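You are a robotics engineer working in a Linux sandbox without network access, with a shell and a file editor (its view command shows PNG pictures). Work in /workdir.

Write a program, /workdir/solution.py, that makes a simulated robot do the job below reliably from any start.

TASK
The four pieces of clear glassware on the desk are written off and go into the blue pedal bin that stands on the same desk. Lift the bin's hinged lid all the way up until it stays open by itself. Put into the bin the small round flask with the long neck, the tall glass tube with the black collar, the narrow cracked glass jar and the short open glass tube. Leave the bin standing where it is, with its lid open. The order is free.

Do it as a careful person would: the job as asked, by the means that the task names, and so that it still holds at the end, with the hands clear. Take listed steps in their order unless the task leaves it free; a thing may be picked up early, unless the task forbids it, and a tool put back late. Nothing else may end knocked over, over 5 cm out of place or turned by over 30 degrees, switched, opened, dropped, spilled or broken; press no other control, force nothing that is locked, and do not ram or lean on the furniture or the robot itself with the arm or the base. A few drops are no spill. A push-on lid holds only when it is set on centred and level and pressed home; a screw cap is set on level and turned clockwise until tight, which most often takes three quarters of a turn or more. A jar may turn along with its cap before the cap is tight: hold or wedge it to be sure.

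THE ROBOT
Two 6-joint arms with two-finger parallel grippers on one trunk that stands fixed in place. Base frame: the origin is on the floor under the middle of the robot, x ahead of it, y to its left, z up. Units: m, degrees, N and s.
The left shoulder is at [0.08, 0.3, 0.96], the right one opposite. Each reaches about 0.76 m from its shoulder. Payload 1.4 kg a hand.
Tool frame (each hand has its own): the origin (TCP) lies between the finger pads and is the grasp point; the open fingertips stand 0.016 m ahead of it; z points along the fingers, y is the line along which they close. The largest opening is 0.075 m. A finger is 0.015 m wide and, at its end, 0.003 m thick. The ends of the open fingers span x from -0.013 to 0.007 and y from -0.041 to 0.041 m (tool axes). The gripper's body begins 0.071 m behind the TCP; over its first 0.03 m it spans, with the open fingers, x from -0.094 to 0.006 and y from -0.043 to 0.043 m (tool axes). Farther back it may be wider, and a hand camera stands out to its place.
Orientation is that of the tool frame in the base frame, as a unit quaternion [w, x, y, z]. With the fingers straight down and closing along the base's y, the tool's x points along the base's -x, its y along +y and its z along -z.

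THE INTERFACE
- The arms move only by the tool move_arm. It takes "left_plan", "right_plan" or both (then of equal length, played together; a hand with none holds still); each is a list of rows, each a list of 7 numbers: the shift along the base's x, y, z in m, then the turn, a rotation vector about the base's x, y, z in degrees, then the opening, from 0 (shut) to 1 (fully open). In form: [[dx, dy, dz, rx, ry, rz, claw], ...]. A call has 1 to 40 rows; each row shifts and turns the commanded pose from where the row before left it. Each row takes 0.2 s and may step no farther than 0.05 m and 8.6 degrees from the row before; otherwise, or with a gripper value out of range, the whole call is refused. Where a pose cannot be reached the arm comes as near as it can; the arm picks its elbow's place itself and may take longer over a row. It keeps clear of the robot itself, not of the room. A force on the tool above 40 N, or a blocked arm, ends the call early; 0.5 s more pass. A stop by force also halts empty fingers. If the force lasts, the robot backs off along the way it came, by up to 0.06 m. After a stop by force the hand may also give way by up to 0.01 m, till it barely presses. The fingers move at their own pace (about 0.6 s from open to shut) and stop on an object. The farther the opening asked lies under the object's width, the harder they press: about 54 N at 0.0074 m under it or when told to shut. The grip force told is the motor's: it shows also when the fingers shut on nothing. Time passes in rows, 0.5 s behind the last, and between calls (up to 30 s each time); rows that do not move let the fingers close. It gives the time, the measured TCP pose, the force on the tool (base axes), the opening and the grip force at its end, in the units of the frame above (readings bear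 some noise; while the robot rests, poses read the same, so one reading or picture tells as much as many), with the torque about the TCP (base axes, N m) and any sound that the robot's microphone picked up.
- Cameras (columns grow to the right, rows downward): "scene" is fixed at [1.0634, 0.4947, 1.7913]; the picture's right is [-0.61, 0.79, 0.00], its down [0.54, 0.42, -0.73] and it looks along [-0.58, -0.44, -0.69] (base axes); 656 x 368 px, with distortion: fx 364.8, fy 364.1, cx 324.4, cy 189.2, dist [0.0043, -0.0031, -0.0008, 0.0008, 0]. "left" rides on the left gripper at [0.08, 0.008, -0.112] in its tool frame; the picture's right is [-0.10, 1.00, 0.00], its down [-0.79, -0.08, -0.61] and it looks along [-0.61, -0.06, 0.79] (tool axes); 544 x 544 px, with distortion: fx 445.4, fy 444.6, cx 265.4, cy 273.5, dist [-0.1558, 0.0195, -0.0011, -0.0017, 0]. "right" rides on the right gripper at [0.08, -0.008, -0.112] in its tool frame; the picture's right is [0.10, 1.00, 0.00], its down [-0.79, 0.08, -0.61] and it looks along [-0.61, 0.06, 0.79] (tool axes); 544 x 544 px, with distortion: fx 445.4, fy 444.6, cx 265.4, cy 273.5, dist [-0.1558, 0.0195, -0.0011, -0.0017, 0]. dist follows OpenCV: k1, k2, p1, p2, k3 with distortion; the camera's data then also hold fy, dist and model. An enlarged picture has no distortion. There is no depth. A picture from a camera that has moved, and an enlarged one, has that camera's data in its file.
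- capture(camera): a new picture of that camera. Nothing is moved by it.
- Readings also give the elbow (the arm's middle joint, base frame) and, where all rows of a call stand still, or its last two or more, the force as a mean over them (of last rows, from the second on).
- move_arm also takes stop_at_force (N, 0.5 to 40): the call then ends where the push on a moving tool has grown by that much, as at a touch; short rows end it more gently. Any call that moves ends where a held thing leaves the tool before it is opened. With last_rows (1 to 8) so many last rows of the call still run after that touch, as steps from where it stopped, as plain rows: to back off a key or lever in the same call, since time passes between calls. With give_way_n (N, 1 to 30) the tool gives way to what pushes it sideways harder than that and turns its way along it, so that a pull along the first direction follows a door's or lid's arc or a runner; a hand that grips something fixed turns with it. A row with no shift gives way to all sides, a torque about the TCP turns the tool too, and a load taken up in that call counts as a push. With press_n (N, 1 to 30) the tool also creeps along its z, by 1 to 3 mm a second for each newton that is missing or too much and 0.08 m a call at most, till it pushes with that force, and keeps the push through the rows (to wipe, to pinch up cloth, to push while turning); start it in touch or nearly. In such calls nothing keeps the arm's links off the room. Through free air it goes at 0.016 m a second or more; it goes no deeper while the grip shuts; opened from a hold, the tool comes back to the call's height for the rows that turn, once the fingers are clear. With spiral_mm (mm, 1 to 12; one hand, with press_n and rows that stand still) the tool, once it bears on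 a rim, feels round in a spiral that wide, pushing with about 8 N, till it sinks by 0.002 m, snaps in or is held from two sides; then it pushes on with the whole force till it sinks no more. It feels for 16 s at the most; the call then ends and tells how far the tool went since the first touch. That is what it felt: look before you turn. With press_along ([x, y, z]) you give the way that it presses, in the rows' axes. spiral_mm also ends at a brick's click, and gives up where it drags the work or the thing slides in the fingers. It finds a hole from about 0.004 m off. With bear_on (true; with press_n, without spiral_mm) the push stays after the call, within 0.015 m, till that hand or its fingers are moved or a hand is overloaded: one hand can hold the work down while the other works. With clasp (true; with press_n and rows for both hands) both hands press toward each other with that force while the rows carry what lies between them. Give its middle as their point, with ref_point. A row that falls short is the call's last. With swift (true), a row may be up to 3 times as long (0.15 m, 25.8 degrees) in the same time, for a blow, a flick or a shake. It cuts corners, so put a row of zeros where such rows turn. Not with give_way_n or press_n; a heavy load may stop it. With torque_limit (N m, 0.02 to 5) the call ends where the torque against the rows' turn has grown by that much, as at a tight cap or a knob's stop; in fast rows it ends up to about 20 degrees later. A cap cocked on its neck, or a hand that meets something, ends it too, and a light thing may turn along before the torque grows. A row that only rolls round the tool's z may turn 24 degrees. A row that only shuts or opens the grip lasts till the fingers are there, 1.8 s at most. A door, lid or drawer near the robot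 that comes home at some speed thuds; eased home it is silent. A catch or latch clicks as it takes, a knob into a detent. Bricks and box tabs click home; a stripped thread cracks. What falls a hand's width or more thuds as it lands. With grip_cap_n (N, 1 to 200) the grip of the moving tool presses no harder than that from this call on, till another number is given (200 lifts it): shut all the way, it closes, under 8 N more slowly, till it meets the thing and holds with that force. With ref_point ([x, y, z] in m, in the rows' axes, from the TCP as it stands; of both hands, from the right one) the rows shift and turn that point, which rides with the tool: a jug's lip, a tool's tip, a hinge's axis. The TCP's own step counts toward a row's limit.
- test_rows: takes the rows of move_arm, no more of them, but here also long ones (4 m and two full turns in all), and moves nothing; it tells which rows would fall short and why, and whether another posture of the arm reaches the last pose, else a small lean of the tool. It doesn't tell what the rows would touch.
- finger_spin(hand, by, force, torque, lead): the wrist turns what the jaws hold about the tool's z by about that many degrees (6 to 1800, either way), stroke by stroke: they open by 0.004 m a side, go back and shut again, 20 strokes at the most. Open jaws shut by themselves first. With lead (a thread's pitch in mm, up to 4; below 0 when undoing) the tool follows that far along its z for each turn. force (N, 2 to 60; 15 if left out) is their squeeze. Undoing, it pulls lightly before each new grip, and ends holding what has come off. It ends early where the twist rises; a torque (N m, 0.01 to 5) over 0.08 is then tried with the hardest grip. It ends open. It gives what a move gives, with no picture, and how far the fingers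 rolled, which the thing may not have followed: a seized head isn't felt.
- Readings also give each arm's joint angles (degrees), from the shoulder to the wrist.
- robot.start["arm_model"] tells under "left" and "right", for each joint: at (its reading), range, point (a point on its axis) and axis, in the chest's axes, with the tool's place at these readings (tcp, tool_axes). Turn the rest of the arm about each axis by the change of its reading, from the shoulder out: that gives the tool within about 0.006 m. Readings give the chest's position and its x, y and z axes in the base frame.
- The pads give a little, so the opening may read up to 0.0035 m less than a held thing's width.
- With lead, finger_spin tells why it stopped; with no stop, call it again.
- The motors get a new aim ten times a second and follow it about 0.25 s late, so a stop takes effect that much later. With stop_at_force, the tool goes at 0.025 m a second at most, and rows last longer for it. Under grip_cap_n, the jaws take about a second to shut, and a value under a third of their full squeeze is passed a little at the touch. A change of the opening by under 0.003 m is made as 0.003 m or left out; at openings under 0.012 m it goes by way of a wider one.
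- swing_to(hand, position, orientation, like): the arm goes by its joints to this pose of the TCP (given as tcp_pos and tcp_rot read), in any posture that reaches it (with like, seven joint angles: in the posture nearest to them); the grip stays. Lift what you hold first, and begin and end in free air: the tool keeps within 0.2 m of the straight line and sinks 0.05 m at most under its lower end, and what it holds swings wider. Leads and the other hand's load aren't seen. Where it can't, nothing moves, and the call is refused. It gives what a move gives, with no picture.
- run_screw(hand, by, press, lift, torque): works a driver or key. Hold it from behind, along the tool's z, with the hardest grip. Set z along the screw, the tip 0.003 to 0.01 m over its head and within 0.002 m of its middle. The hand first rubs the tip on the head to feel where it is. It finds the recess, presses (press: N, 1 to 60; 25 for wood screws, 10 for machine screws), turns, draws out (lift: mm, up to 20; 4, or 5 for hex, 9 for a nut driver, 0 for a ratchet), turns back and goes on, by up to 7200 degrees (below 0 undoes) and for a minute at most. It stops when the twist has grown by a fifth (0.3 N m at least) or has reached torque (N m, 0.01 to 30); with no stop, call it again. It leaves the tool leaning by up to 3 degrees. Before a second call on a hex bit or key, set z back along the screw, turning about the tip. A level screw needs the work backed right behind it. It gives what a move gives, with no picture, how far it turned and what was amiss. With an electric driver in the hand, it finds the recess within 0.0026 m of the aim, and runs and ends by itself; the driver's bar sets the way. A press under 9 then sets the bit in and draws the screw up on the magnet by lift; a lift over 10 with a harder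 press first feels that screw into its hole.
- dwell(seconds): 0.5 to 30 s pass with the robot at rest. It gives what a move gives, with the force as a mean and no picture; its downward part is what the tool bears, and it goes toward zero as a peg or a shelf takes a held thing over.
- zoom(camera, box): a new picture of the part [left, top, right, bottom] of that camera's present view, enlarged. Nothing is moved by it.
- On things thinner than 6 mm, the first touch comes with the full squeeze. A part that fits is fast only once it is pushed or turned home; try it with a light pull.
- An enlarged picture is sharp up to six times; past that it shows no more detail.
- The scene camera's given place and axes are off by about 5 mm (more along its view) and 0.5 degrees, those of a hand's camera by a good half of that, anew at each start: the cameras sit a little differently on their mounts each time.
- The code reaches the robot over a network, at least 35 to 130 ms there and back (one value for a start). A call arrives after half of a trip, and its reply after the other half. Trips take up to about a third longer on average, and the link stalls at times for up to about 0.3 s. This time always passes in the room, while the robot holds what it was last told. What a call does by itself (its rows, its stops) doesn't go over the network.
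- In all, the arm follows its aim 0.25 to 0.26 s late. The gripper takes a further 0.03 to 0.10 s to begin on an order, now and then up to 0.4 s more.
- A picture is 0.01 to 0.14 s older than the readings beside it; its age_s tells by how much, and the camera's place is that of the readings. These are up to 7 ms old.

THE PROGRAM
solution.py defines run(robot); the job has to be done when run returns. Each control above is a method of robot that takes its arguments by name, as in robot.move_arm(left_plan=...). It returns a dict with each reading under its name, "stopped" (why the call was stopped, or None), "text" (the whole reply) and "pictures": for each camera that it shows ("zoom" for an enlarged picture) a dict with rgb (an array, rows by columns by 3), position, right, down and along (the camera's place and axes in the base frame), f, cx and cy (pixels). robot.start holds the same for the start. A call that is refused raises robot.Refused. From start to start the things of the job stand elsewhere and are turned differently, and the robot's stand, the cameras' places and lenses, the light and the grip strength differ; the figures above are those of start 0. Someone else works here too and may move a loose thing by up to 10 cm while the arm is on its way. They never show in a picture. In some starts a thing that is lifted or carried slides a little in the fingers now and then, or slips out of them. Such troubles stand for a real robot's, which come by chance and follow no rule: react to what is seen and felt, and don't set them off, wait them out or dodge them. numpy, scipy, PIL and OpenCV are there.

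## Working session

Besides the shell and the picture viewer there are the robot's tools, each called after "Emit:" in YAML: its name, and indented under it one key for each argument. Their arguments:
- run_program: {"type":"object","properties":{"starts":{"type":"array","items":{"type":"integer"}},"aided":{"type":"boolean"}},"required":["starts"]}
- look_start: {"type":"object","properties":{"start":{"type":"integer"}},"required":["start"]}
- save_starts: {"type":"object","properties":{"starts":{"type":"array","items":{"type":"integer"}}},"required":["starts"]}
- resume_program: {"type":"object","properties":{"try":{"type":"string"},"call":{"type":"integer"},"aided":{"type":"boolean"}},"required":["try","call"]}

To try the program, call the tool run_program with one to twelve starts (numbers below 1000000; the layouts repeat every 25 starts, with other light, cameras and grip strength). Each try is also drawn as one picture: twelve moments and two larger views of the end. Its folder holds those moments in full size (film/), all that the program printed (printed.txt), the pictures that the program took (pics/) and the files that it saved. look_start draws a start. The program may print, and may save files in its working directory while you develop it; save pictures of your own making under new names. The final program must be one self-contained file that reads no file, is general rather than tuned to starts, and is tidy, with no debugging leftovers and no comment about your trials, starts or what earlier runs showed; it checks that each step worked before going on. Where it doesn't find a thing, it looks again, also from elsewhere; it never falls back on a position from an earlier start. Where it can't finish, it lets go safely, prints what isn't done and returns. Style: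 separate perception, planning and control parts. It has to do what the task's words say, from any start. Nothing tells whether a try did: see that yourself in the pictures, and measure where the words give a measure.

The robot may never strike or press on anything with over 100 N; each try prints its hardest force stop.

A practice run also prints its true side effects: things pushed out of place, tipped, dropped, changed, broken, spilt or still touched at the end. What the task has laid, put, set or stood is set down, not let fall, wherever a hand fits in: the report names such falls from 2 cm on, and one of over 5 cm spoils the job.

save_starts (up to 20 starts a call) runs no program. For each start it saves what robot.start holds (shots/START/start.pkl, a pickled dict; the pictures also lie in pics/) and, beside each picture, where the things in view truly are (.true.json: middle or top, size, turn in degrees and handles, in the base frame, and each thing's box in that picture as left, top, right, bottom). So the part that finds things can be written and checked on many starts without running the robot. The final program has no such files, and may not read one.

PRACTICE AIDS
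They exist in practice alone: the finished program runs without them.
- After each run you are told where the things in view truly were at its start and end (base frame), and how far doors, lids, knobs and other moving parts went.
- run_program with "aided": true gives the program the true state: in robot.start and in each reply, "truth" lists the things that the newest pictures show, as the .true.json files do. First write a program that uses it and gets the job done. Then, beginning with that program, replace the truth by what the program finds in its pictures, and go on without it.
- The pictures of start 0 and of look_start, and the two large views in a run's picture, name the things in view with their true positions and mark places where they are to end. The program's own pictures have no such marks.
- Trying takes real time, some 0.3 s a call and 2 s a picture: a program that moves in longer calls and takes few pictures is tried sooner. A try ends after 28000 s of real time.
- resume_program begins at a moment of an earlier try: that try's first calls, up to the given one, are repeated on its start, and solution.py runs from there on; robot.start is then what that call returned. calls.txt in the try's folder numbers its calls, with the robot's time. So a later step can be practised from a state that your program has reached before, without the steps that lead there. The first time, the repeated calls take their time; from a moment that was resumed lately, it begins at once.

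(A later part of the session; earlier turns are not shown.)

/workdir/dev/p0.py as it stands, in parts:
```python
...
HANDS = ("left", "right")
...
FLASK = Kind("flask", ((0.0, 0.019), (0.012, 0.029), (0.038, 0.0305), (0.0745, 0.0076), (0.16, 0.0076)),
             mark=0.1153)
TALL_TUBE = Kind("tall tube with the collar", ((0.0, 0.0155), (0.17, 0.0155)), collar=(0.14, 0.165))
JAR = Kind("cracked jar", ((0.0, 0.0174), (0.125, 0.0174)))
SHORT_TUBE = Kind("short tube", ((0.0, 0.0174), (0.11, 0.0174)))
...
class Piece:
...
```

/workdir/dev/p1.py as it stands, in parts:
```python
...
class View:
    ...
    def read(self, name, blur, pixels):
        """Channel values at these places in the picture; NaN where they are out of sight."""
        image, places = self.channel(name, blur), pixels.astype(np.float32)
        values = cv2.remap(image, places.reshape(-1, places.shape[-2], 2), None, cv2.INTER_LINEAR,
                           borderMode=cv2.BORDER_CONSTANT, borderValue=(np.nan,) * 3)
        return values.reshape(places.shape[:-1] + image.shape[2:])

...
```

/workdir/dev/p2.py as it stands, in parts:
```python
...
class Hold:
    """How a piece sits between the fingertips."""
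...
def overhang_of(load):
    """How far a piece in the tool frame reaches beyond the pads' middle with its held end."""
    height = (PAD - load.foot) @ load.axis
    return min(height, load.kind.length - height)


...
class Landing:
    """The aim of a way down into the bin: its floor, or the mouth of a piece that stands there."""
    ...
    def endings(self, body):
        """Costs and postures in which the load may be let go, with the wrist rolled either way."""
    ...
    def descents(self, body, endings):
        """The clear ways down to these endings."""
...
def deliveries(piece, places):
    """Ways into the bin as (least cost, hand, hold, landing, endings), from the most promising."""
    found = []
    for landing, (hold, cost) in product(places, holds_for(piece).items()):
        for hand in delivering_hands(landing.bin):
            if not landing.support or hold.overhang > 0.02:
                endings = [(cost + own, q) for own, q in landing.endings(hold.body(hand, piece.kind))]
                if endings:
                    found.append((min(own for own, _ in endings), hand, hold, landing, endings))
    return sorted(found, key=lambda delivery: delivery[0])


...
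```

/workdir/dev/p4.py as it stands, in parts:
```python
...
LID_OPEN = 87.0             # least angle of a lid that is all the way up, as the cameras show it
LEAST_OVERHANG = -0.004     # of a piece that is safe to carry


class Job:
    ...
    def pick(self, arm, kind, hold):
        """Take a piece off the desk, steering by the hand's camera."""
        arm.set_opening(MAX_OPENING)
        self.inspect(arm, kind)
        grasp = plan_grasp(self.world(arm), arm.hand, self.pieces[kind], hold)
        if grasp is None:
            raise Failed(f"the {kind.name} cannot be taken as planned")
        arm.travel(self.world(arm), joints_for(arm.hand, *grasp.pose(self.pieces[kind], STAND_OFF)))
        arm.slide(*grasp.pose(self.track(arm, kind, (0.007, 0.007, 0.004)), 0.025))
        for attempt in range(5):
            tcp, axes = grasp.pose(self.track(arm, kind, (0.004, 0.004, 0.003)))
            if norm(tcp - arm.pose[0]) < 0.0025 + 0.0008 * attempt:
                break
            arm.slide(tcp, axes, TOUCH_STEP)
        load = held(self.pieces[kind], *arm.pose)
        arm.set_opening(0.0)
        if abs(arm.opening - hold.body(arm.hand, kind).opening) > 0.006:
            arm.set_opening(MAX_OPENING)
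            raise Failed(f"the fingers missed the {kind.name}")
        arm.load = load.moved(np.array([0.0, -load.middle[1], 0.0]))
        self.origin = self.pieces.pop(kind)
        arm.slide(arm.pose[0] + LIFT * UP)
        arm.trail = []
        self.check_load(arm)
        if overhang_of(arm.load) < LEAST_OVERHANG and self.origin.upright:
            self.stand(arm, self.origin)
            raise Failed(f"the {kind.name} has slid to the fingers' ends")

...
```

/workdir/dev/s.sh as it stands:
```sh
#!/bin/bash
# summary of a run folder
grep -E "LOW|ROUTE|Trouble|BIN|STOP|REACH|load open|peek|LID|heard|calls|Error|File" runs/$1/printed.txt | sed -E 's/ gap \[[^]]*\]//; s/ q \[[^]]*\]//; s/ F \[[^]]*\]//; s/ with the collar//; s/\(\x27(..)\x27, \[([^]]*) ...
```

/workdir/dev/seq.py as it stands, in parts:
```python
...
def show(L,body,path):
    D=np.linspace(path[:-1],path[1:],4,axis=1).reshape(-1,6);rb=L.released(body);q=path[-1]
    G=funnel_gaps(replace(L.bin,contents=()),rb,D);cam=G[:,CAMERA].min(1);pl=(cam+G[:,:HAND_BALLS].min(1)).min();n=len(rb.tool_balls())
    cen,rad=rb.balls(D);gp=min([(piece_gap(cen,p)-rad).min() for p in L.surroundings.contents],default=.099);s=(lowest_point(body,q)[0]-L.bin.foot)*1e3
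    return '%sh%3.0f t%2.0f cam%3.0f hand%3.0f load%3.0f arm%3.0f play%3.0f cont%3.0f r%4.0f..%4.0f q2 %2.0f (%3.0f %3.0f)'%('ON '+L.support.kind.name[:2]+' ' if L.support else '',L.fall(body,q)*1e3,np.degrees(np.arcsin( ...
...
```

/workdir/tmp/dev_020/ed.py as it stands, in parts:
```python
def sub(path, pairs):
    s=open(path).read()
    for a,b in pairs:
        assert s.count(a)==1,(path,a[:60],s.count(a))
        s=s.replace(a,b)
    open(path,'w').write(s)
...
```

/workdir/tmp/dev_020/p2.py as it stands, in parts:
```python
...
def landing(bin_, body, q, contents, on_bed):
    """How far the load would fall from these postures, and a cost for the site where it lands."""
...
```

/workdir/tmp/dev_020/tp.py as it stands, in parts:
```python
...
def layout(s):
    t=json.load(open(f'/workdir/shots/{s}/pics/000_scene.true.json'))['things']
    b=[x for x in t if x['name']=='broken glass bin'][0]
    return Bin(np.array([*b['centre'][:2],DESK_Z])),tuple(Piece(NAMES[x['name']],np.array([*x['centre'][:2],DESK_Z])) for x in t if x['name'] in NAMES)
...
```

```bash
cd /workdir && cat dev/seq.py dev/load.py dev/ed.py; dev/s.sh 039_start117
```

```text
exec(open('/workdir/dev/load.py').read())
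def show(L,body,path):
    D=np.linspace(path[:-1],path[1:],4,axis=1).reshape(-1,6);rb=L.released(body);q=path[-1]
    G=funnel_gaps(replace(L.bin,contents=()),rb,D);cam=G[:,CAMERA].min(1);pl=(cam+G[:,:HAND_BALLS].min(1)).min();n=len(rb.tool_balls())
    cen,rad=rb.balls(D);gp=min([(piece_gap(cen,p)-rad).min() for p in L.surroundings.contents],default=.099);s=(lowest_point(body,q)[0]-L.bin.foot)*1e3
    return '%sh%3.0f t%2.0f cam%3.0f hand%3.0f load%3.0f arm%3.0f play%3.0f cont%3.0f r%4.0f..%4.0f q2 %2.0f (%3.0f %3.0f)'%('ON '+L.support.kind.name[:2]+' ' if L.support else '',L.fall(body,q)*1e3,np.degrees(np.arcsin(norm(load_axis(body,q)[:2]))),cam.min()*1e3,G[:,:HAND_BALLS].min()*1e3,G[:,CAMERA.stop:n].min()*1e3,G[:,n:].min()*1e3,pl*1e3,gp*1e3,path[0,5],q[5],path[:,2].min(),*s[:2])
if __name__=='__main__':
  for s in map(int,sys.argv[1:]):
    b,ps=layout(s);b=replace(b,lid=94);ps={p.kind:p for p in ps};t0=time.time();out=[]
    for _ in range(9):
        if not ps: break
        r=next_route({h:world_of(b,tuple(ps.values()),h) for h in HANDS})
        if r is None: out.append('   NONE');break
        tag='%s %s %2.0f/%2.0f c%3.0f/%3.0f '%(r.kind.name[:2],r.grasp.hand[0],r.grasp.hold.slant,r.grasp.hold.overhang*1e3,r.cost,r.least)
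        if r.spot: ps[r.kind]=r.spot;out.append('   '+tag+'stage');continue
        body=r.grasp.hold.body(r.grasp.hand,r.kind)
        try: L,path,c=plan_descents(b,body,len(ps)==1)[0]
        except Failed as e: out.append('   '+tag+str(e));break
        out.append('   '+tag+show(L,body,path));del ps[r.kind]
        b=replace(b,contents=b.contents+(Piece(r.kind,np.array([*lowest_point(body,path[-1])[0][:2],L.level])),))
    print(s,b.foot[:2].round(2),'%.0fs'%(time.time()-t0));print('\n'.join(out),flush=True)
import pickle,glob,sys,time,json
exec(open('/workdir/dev/p0.py').read()+open('/workdir/dev/p1.py').read()+open('/workdir/dev/p1b.py').read()+open('/workdir/dev/p2.py').read())
np.set_printoptions(precision=3,suppress=True,linewidth=170)
NAMES={'volumetric flask':FLASK,'viscometer tube':TALL_TUBE,'cracked jar':JAR,'corrosion tube':SHORT_TUBE}
def load(run):
    D=pickle.load(open(f'/workdir/runs/{run}/data.pkl','rb'))
    for e in D['log']: e['pic']['rgb']=cv2.imdecode(e['pic']['rgb'],1)
    T=D['truth'];D['bin']=Bin(np.array([*T['broken glass bin']['centre'][:2],DESK_Z]))
    D['pieces']=[Piece(k,np.array([*T[n]['centre'][:2],DESK_Z])) for n,k in NAMES.items() if n in T]
    return D
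def montage(ims,cols,path,w=None):
    if w: ims=[cv2.resize(i,(w,int(i.shape[0]*w/i.shape[1])),interpolation=cv2.INTER_AREA) for i in ims]
    H=max(i.shape[0] for i in ims);W=max(i.shape[1] for i in ims);M=np.zeros((H*-(-len(ims)//cols),W*cols,3),np.uint8)
    for k,i in enumerate(ims): M[k//cols*H:k//cols*H+i.shape[0],k%cols*W:k%cols*W+i.shape[1]]=i if i.ndim==3 else i[...,None]
    cv2.imwrite(path,M)
def bgr(e): return np.ascontiguousarray(e['pic']['rgb'][...,::-1])
def pose_of(r,h):
    w,x,y,z=r[h+'_tcp_rot'];return np.array(r[h+'_tcp_pos']),Rotation.from_quat([x,y,z,w]).as_matrix()
def hand_view(e,opening=None):
    v=View(e['pic']);h=e['cam'];tcp,R=pose_of(e['reading'],h);balls=Body(h,e['reading'][h+'_opening']).tool_balls()[:2*len(FINGER_BALLS)]
    for k in(0,1): v.hide(tcp+balls[k::2,:3]@R.T,balls[k::2,3])
    return v,joints_for(h,tcp,R)
def mounts(s):
    S=pickle.load(open(f'/workdir/shots/{s}/start.pkl','rb'));return {h:mount_error(View(S['pictures'][h]),*pose_of(S,h),S[h+'_opening']) for h in HANDS}
def hand_view(e,M):
    v=View(e['pic']);h=e['cam'];tcp,R=pose_of(e['reading'],h);v.move(R@M[h]);balls=Body(h,e['reading'][h+'_opening']).tool_balls()[:2*len(FINGER_BALLS)]
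    for k in(0,1): v.hide(tcp+balls[k::2,:3]@R.T,balls[k::2,3])
    v.hidden[410:]=1
    return v,joints_for(h,tcp,R)
def calibrated(s):
    D=load(f'015_start{s}');c=Calibration();c.place_bin(D['bin'].foot,.0003);M=mounts(s)
    for e in D['log']:
        if e['tag']=='bin':
            v,q=hand_view(e,M);c.observe(v,e["cam"],q,BODY_EDGE)
    for e in D['log']:
        if e['cam'] in HANDS:
            v,q=hand_view(e,M);v.move(*reading_error(e['cam'],q,c.offsets(e['cam'])));e['view']=v
    return D
def layout(s):
    t=json.load(open(f'/workdir/shots/{s}/pics/000_scene.true.json'))['things']
    b=[x for x in t if x['name']=='broken glass bin'][0]
    return Bin(np.array([*b['centre'][:2],DESK_Z])),tuple(Piece(NAMES[x['name']],np.array([*x['centre'][:2],DESK_Z])) for x in t if x['name'] in NAMES)
def world_of(b,ps,h): return World(b,ps,arm_rods(Body(other_hand(h)),PARKED))
def views(run):
    L=pickle.load(open(f'/workdir/runs/{run}/log.pkl','rb'))
    for e in L:
        if 'view' in e:
            v=View.__new__(View);v.__dict__=e['view']
            if v.rgb.ndim<3: v.rgb=cv2.imdecode(v.rgb,1)
            v.rgb=v.rgb.astype(np.float32);e['view']=v
    return L
def dots(im,v,P,col=(0,0,255),r=1,S=1):
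    for u in v.project(P): cv2.circle(im,tuple(((u+.5)*S-.5).round().astype(int).tolist()),r,col,-1)
def img(v): return np.ascontiguousarray(v.rgb[...,::-1].astype(np.uint8))
def sub(path, pairs):
    s=open(path).read()
    for a,b in pairs:
        assert s.count(a)==1,(path,a[:60],s.count(a))
        s=s.replace(a,b)
    open(path,'w').write(s)
def between(path,a,b):
    s=open(path).read();i=s.index(a);return s[i:s.index(b,i)]
LID right call 23 T 65
ROUTE flask right 36.0 0.032 [ 0.539 -0.143  0.73 ] call 37 T 117
     over -0/36
   STOP stopped in row 7 (right hand): the held thing left the tool; the commanded pose is now the call 52
Trouble: the flask has slipped out
ROUTE flask right 61.0 0.032 [ 0.539 -0.143  0.73 ] call 59 T 174
     over 28/61 28/60
   LOW flask h -2 plan 4 miss [-1, -1, -1] err [4, 6, -3] tilt 1 call 79
ROUTE flask left 51.0 0.001 None call 84 T 239
   peek#26 []
     over 1/50
Trouble: the flask would stay too high over the bin's floor
     over 4/54
   LOW flask h 25 plan 26 miss [-3, 0, -6] [1, 2, 2] site [23, -59] err [2, 3, 11] tilt 3 call 121
   peek#34 [fl(19, -55, 0;0)]
ROUTE tall tube right 61.0 0.032 [ 0.54  -0.194  0.73 ] call 131 T 376
     over 32/61 32/61
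   LOW tall  h -2 plan 3 miss [-1, 0, 0] err [2, 6, -2] tilt 1 call 152
ROUTE tall tube left 61.0 0.007 None call 157 T 446
     over 8/53
Trouble: the tall tube would stay too high over the bin's floor
Trouble: the tall tube would stay too high over the bin's floor
Trouble: the tall tube would stay too high over the bin's floor
     over 9/53
   LOW tall  h 5 plan 3 miss [1, -1, 7] err [1, -1, 5] tilt 0 call 178
   peek#51 [fl(19, -56, 0;0)]
ROUTE tall tube left 61.0 0.007 None call 188 T 534
     over 7/60 8/59
   LOW tall  h 36 plan 25 miss [-1, 0, 13] [4, 5, 5] site [57, 38] err [2, 4, 2] tilt 2 call 220
   peek#61 [fl(19, -56, 0;0), ta(48, 43, 1;0)]
ROUTE cracked jar left 74.0 0.032 None call 231 T 656
     over 32/73 33/76
   LOW crack h 169 plan 171 miss [-1, 0, 6] [-19, -6, 2] site [52, 42] err [-4, 3, -2] tilt 1 call 264
   peek#71 [fl(19, -55, 0;0), ta(48, 42, 1;0), cr(52, 42, 171;0)]
Trouble: no piece is found within reach
Trouble: no piece is found within reach
Trouble: no piece is found within reach
Trouble: no piece is found within reach
Trouble: no piece is found within reach
Trouble: no piece is found within reach
Trouble: no piece is found within reach
calls 305 {'move_arm': 1075, 'capture': 194, 'zoom': 38, 'swing_to': 1} T 779 cpu 482 t 1892
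```

```bash
cd /workdir && cat > dev/t.py <<'E'
exec(open('/workdir/dev/seq.py').read().split("if __name__")[0])
b,ps=layout(17);b=replace(b,lid=94);print(b.foot)
fl=Piece(FLASK,b.floor+[.019,-.055,0]);ta=Piece(TALL_TUBE,b.floor+[.048,.042,0]);jar=Piece(JAR,b.floor+[.052,.042,.171])
for cont in((fl,ta),(fl,ta,jar)):
  bb=replace(b,contents=cont);L=Landing(bb,fl);print(len(cont))
  for h in HANDS:
    for sl in(29,43,61,74,88):
      for ov in (.007,.032):
        body=Hold(sl,ov).body(h,SHORT_TUBE);t0=time.time()
        E=L.endings(body);D=list(L.descents(body,E))
        if E: print(h,sl,ov,len(E),[('%.0f'%d.cost,show(L,body,d.path)) for d in D][:1])
E
OPENBLAS_NUM_THREADS=1 python3 dev/t.py
```

```text
[0.64 0.05 0.73]
2
left 61 0.032 2 []
left 74 0.007 2 [('181', 'ON fl h  1 t 1 cam  6 hand  6 load 20 arm 12 play 12 cont 68 r  59..   9 q2 38 ( 20 -56)')]
3
left 74 0.007 2 [('183', 'ON fl h  1 t 1 cam  6 hand  6 load 20 arm 15 play 12 cont 18 r  58..   9 q2 39 ( 19 -56)')]
```

```bash
cd /workdir && cat dev/mv.py; python3 dev/mv.py 039_start117 206 222; grep LOW runs/039_start*/printed.txt runs/038*/printed.txt | grep site | cut -c1-210
```

```text
exec(open('/workdir/dev/load.py').read())
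M=pickle.load(open(f'/workdir/runs/{sys.argv[1]}/moves.pkl','rb'));a,b=map(int,sys.argv[2:4])
np.set_printoptions(precision=1)
for m in M:
    if a<=m['call']<=b:
        miss=(tool_pose(m['hand'],m['joints'])[0]-tool_pose(m['hand'],m['goal'])[0])*1e3
        print(m['call'],m['hand'][0],'L' if m['load'] else ' ','%.3f'%m['step'],'q',m['joints'].round(),'lag',m['aims'][-1]-m['read'],'miss',miss.round(),'F',np.array(m['force']).round())
206 l L 0.034 q [-22.  22.  34.  56.  -2. -19.] lag [-0.2 -0.4 -0.4 -1.1 -0.1 -0.1] miss [-3.  3. -5.] F [-1.  0. -3.]
207 l L 0.018 q [-22.  46.  27.  35. -12. -22.] lag [-0.  -0.4  0.9 -2.2 -0.9  0.2] miss [-3.  0. -1.] F [ 3. -2.  2.]
208 l L 0.009 q [-22.  48.  26.  33. -13. -23.] lag [-0.1 -0.4  1.2 -2.2 -0.9 -0.1] miss [-3.  1. -3.] F [0. 0. 1.]
209 l L 0.009 q [-22.  51.  24.  34. -16. -25.] lag [-0.  -0.8  1.3 -2.  -0.9  0.1] miss [-2.  0. -3.] F [ 1. -0.  0.]
210 l L 0.009 q [-22.  53.  27.  33. -18. -26.] lag [-0.4  0.1 -0.7 -0.7 -1.2 -0.1] miss [-3. -0. -7.] F [10. -3.  3.]
211 l L 0.009 q [-22.  54.  28.  33. -20. -26.] lag [-0.5  0.1 -1.1 -0.4 -1.1  0.5] miss [-3.  1. -8.] F [10. -4.  2.]
212 l L 0.009 q [-23.  55.  29.  34. -23. -25.] lag [-0.4 -0.2 -0.8 -0.7 -1.   0.5] miss [-4.  1. -8.] F [-0.  1. -1.]
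213 l L 0.009 q [-23.  57.  28.  33. -25. -23.] lag [-0.4 -0.1  0.1 -1.1 -1.   0.6] miss [-4.  1.  1.] F [2. 0. 1.]
214 l L 0.009 q [-23.  58.  28.  34. -27. -22.] lag [-0.3  0.3 -0.4 -0.9 -0.9  0.8] miss [-5.  1.  4.] F [-9.  4. -3.]
215 l L 0.009 q [-24.  61.  26.  35. -29. -21.] lag [-0.2 -0.3  0.6 -1.4 -0.9  0.7] miss [-4. -0.  3.] F [ 6. -2.  2.]
216 l L 0.009 q [-23.  63.  26.  36. -30. -21.] lag [-0.1 -0.1 -0.1 -0.8 -0.9  0.5] miss [-3.  3.  2.] F [ 3. -1.  1.]
217 l L 0.009 q [-23.  66.  24.  38. -27. -20.] lag [ 0.1 -0.5 -0.2 -1.2 -0.1  0.8] miss [-5.  2. -4.] F [-6.  2. -2.]
218 l L 0.009 q [-23.  68.  22.  38. -26. -19.] lag [-0.  -0.8  1.3 -1.7 -0.3  0.6] miss [-2.  1.  3.] F [-8.  3. -1.]
219 l L 0.009 q [-23.  68.  20.  39. -26. -19.] lag [-0.1 -2.2  4.  -2.7 -0.3  0.6] miss [-1. -0. 13.] F [ 4. -2.  0.]
221 l L 0.009 q [-23.  67.  23.  39. -26. -19.] lag [-0.  -2.1  1.  -1.2 -0.3  0.5] miss [-1.  1. -3.] F [ 6. -3. -1.]
runs/039_start102/printed.txt:   LOW short h 26 plan 24 miss [4, 0, 1] gap [69 68 70] [4, 7, 7] site [24, 58] q [  6.  60.  39.  61. -29. -58.] F [6.6, -0.5, 0.5] err [2, 6, -4] tilt 5 call 102
runs/039_start102/printed.txt:   LOW crack h 23 plan 15 miss [3, 0, 8] gap [23 69 70] [12, 12, 13] site [42, -49] q [ 7. 59. 39. 58. 32. 53.] F [2.5, 1.3, -0.3] err [3, 3, -3] tilt 3 call 166
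runs/039_start102/printed.txt:   LOW flask h -2 plan 2 miss [4, 2, 5] gap [53 52 71] [-1, 2, 3] site [83, 14] q [ 9. 49. 60. 26. 15. 15.] F [-7.7, -2.1, 0.0] err [4, 5, -3] tilt 1 call 210
runs/039_start102/printed.txt:   LOW tall  h 13 plan 9 miss [4, 1, 10] gap [52 53 54] [7, 7, 8] site [-20, 75] q [  0.  59.  39.  77. -59. -86.] F [-7.0, 0.7, -1.1] err [1, 10, -2] tilt 1 call 256
runs/039_start108/printed.txt:   LOW short h 29 plan 30 miss [2, -1, 2] gap [70 69 43] [2, 5, 5] site [28, 55] q [ 17.  63.  32.  60. -24. -57.] F [4.8, 0.8, -0.1] err [9, 15, 1] tilt 9 call 102
runs/039_start108/printed.txt:   LOW crack h 34 plan 29 miss [0, 0, 5] gap [47 70 71] [7, 8, 8] site [46, -38] q [17. 60. 38. 55. 28. 49.] F [0.2, 0.2, 1.1] err [7, 9, -2] tilt 5 call 167
runs/039_start108/printed.txt:   LOW flask h 9 plan 12 miss [0, 0, 0] gap [70 71 43] [3, 3, 7] site [-38, 65] q [ 14.  61.  37.  70. -49. -74.] F [-5.2, -0.9, -0.3] err [6, 15, 0] tilt 0 call 209
runs/039_start108/printed.txt:   LOW tall  h 13 plan 14 miss [-1, 0, 1] gap [71 70 72] [3, 7, 12] site [73, 15] q [17. 55. 48. 31.  3.  3.] F [-14.4, -4.2, -2.6] err [11, 12, 1] tilt 1 call 249
runs/039_start116/printed.txt:   LOW crack h 32 plan 33 miss [1, 1, -1] gap [71 70 43] [2, 4, 6] site [7, 58] q [ 25.  63.  32.  54. -30. -47.] F [7.0, 2.0, 0.4] err [-3, 0, -1] tilt 5 call 98
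runs/039_start116/printed.txt:   LOW flask h 18 plan 15 miss [-1, -2, 6] gap [47 51 71] [4, 5, 6] site [55, -42] q [25. 64. 27. 53. 28. 34.] F [1.4, 1.3, -1.5] err [-1, -6, 0] tilt 0 call 138
runs/039_start116/printed.txt:   LOW tall  h 15 plan 15 miss [-1, -1, 3] gap [71 72 53] [5, 8, 11] site [56, 32] q [ 23.  56.  44.  30. -12.  -9.] F [-4.9, -0.4, 0.6] err [-2, -5, -1] tilt 1 call 179
runs/039_start116/printed.txt:   LOW short h 169 plan 171 miss [0, 1, 5] gap [52 53 54] [-20, -8, 3] site [57, 34] q [25. 43. 61. 14. -2. -1.] F [-6.1, -2.7, -0.2] err [-2, -3, 0] tilt 0 call 246
runs/039_start117/printed.txt:   LOW flask h 25 plan 26 miss [-3, 0, -6] gap [45 51 43] [1, 2, 2] site [23, -59] q [-23.  68.  21.  40.  20.  18.] F [7.7, -4.1, -0.8] err [2, 3, 11] tilt 3 call 121
runs/039_start117/printed.txt:   LOW tall  h 36 plan 25 miss [-1, 0, 13] gap [49 47 51] [4, 5, 5] site [57, 38] q [-23.  68.  20.  39. -26. -19.] F [4.3, -2.2, 0.1] err [2, 4, 2] tilt 2 call 220
runs/039_start117/printed.txt:   LOW crack h 169 plan 171 miss [-1, 0, 6] gap [52 53 38] [-19, -6, 2] site [52, 42] q [-29.  62.  31.  24. -55. -23.] F [-4.8, 1.4, -0.3] err [-4, 3, -2] tilt 1 call 264
runs/038_start13/printed.txt:   LOW flask h 26 plan 24 miss [-2, 0, 4] gap [45 51 43] [2, 2, 3] site [30, -55] q [-25.  67.  23.  37.  14.  11.] F [2.5, -1.1, -0.9] err [-6, -12, 2] tilt 1 call 101
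runs/038_start3/printed.txt:   LOW crack h 38 plan 38 miss [-2, 2, -7] gap [43 51 71] [2, 2, 3] site [14, -56] q [-29.  63.  32.  46.  24.  35.] F [-8.2, 3.8, -2.8] err [1, 13, 2] tilt 7 call 72
runs/038_start3/printed.txt:   LOW flask h 15 plan 17 miss [-1, 0, -2] gap [71 45 43] [2, 4, 4] site [-24, 67] q [ 30.  65.  27.  47. -36. -34.] F [5.7, 1.3, -0.9] err [0, 15, 4] tilt 1 call 122
runs/038_start3/printed.txt:   LOW tall  h 13 plan 16 miss [-1, 0, -3] gap [71 47 51] [1, 2, 3] site [61, 33] q [-29.  63.  32.  42. -26. -25.] F [-0.3, -1.3, 0.2] err [2, 16, -1] tilt 0 call 186
runs/038_start3/printed.txt:   LOW short h 171 plan 171 miss [1, 2, 5] gap [52 53 54] [-18, -6, 5] site [56, 34] q [31. 57. 34. 29.  3.  2.] F [7.6, 4.9, 2.9] err [1, 14, 1] tilt 1 call 254
```

```bash
cd /workdir && cat > dev/e.py <<'E'
from ed import *
sub('dev/p2.py',[("            if not landing.support or hold.overhang > 0.02:\n","            if not landing.support or hold.overhang > 0.005:\n")])
sub('dev/p4.py',[("""LEAST_OVERHANG = -0.004     # of a piece that is safe to carry
""","""SURE_OVERHANG = 0.01        # of a piece that is safe to carry even though it has slid
"""),
("        if overhang_of(arm.load) < LEAST_OVERHANG and self.origin.upright:\n",
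"        if overhang_of(arm.load) < min(max(hold.overhang - 0.009, -0.004), SURE_OVERHANG) and self.origin.upright:\n")])
E
PYTHONPATH=dev python3 dev/e.py; ./mk x; grep -n "call" runs/039_start117/printed.txt | tail -4; sed -n 270,280p runs/039_start117/calls.txt | cut -c1-100; ls dev; grep -n "resume\|state" dev/*.py | grep -v "^dev/p" | head
```

```text
2336 solution.py
129:   LOW tall  h 36 plan 25 miss [-1, 0, 13] gap [49 47 51] [4, 5, 5] site [57, 38] q [-23.  68.  20.  39. -26. -19.] F [4.3, -2.2, 0.1] err [2, 4, 2] tilt 2 call 220
133:ROUTE cracked jar left 74.0 0.032 None call 231 T 656
147:   LOW crack h 169 plan 171 miss [-1, 0, 6] gap [52 53 38] [-19, -6, 2] site [52, 42] q [-29.  62.  31.  24. -55. -23.] F [-4.8, 1.4, -0.3] err [-4, 3, -2] tilt 1 call 264
176:calls 305 {'move_arm': 1075, 'capture': 194, 'zoom': 38, 'swing_to': 1} T 779 cpu 482 t 1892
270 762.1 s move_arm
271 762.3 s capture
272 774.9 s move_arm
273 779.0 s move_arm
274 779.1 s capture
275 795.7 s capture
276 796.3 s zoom
277 796.6 s zoom
278 796.8 s zoom
279 797.6 s zoom
280 812.9 s capture
base.py
bundle.py
cal.py
cal2.py
cal3.py
cal4.py
cal5.py
collect.py
deep.py
deep2.py
ds.py
e.py
e1.py
e2.py
e3.py
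ed.py
evalcal.py
fing.py
fits.py
load.py
mv.py
net.py
ov.py
p0.py
p1.py
p1b.py
p2.py
p3.py
p4.py
s.sh
search.py
seq.py
show.py
strips.py
t.py
t2.py
tg.py
tp.py
truth_eyes.py
x.py
x2.py
y.py
z.py
zoomset.py
dev/deep2.py:37:def load_state(world,body,q):
dev/deep2.py:44:        g=funnel_gaps(world,body,q);low,foot,up=load_state(world,body,q)
dev/deep2.py:50:    low,foot,up=load_state(world,body,q)
dev/x.py:56:    LOG.append(dict(tag='state',call=G['spy'].n,mounts=e.mounts,mean=e.calibration.mean,cov=e.calibration.covariance,scene_foot=e.scene_foot,heading=e.heading,lid=e.lid,pieces=[pk(p) for p in j.pieces.values()],binned={k.name:h for k,h in j.binned.items()},contents=[pk(p) for p in e.contents.values()],knows=set(j.knows_mouth),arms={h:(a.command,a.goal,a.bias,a.claw) for h,a in j.arms.items()}))
```

```bash
cd /workdir && head -c 1200 dev/y.py; echo ----; head -c 600 dev/x2.py; echo ----; head -c 600 dev/z.py; ls runs/039_start117
```

```text
import pickle
_run=run
def run(robot):
    if not robot.start.get('truth'): return _run(robot)
    job=Job(robot);e=job.eyes;OUT=[]
    def shot(arm,other,tag):
        v=e.raw_view(arm);v.move(*reading_error(arm.hand,arm.read_joints,e.calibration.offsets(arm.hand),e.calibration.slack(arm.hand)))
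        OUT.append(dict(tag=tag,view={**v.__dict__,'channels':{}},q=other.joints,hand=other.hand,opening=other.opening))
    try:
        for arm in job.arms.values(): arm.follow(np.linspace(arm.joints,PARKED,30),FREE_STEP);arm.trail=[]
        job.watch_lid()
        for h in HANDS[::-1]: job.calibrate(job.arms[h])
        L,R=job.arms['left'],job.arms['right']
        for q,what in POSES:
            with suppress(Failed):
                job.park(R);L.travel(job.world(L),np.array(q,float));fr=link_frames('left',L.joints)
                target=fr[3][0]+fr[3][1]@[.07,0,-.118] if what=='cam' else fr[2][0]
                for dip,turn in ((0,25),(30,20)) if what=='cam' else ((0,20),):
                    with suppress(Failed): job.point_camera(R,target,.2 if what=='cam' else .28,dip,turn);shot(R,L,what)
    finally: pickle.dump(OUT,open('log.pkl','wb'));print(len(OUT))
POSES=[((-30,0,75,7----

import pickle
def run(robot):
    cal=Calibration();arm=Arm(robot,'left',cal);D=[]
    def log(tag): D.append((tag,joints_for('left',*arm.command),arm.read_joints,arm.reading['left_force']))
    def go(q,n=2):
        p,a=tool_pose('left',q);d=np.hstack([p-arm.command[0],Rotation.from_matrix(a@arm.command[1].T).as_rotvec(degrees=True)]);arm.command=p,a;arm.send(np.tile(d/n,(n,1)))
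    arm.follow(np.linspace(arm.joints,PARKED,30),FREE_STEP)
    rng=np.random.default_rng(1)
    for k,q0 in enumerate(np.array([[10,-10,100,40,0,0],[15,25,45,50,20,-50],[15,20,35,75,-10,-100]],float)):
        arm.----

LONGEST_FALL=.052
def _hf(piece,f=holds_for):
    return f(piece)
def _set_in(self,arm,attempt,f=Job.set_in):
    kind=arm.load.kind
    if not self.binned and attempt==0:
        for att in (0,1):
            arm.travel(self.world(arm),plan_descent(self.eyes.bin,arm.body,att)[1][0]);self.check_load(arm)
            landing,path=plan_descent(self.eyes.bin,arm.body,att);b=landing.bin
            arm.travel(self.world(arm),path[0]);arm.follow(path[1:25],NEAR_STEP);arm.follow(path[25:40],TOUCH_STEP)
            for k,stage in enumerate([path[40:43],path[43:]]+[path[-1:]+s*SINK for s in np.arangecalls.txt
film
film.png
log.pkl
moves.pkl
pics
printed.txt
solution.py
```

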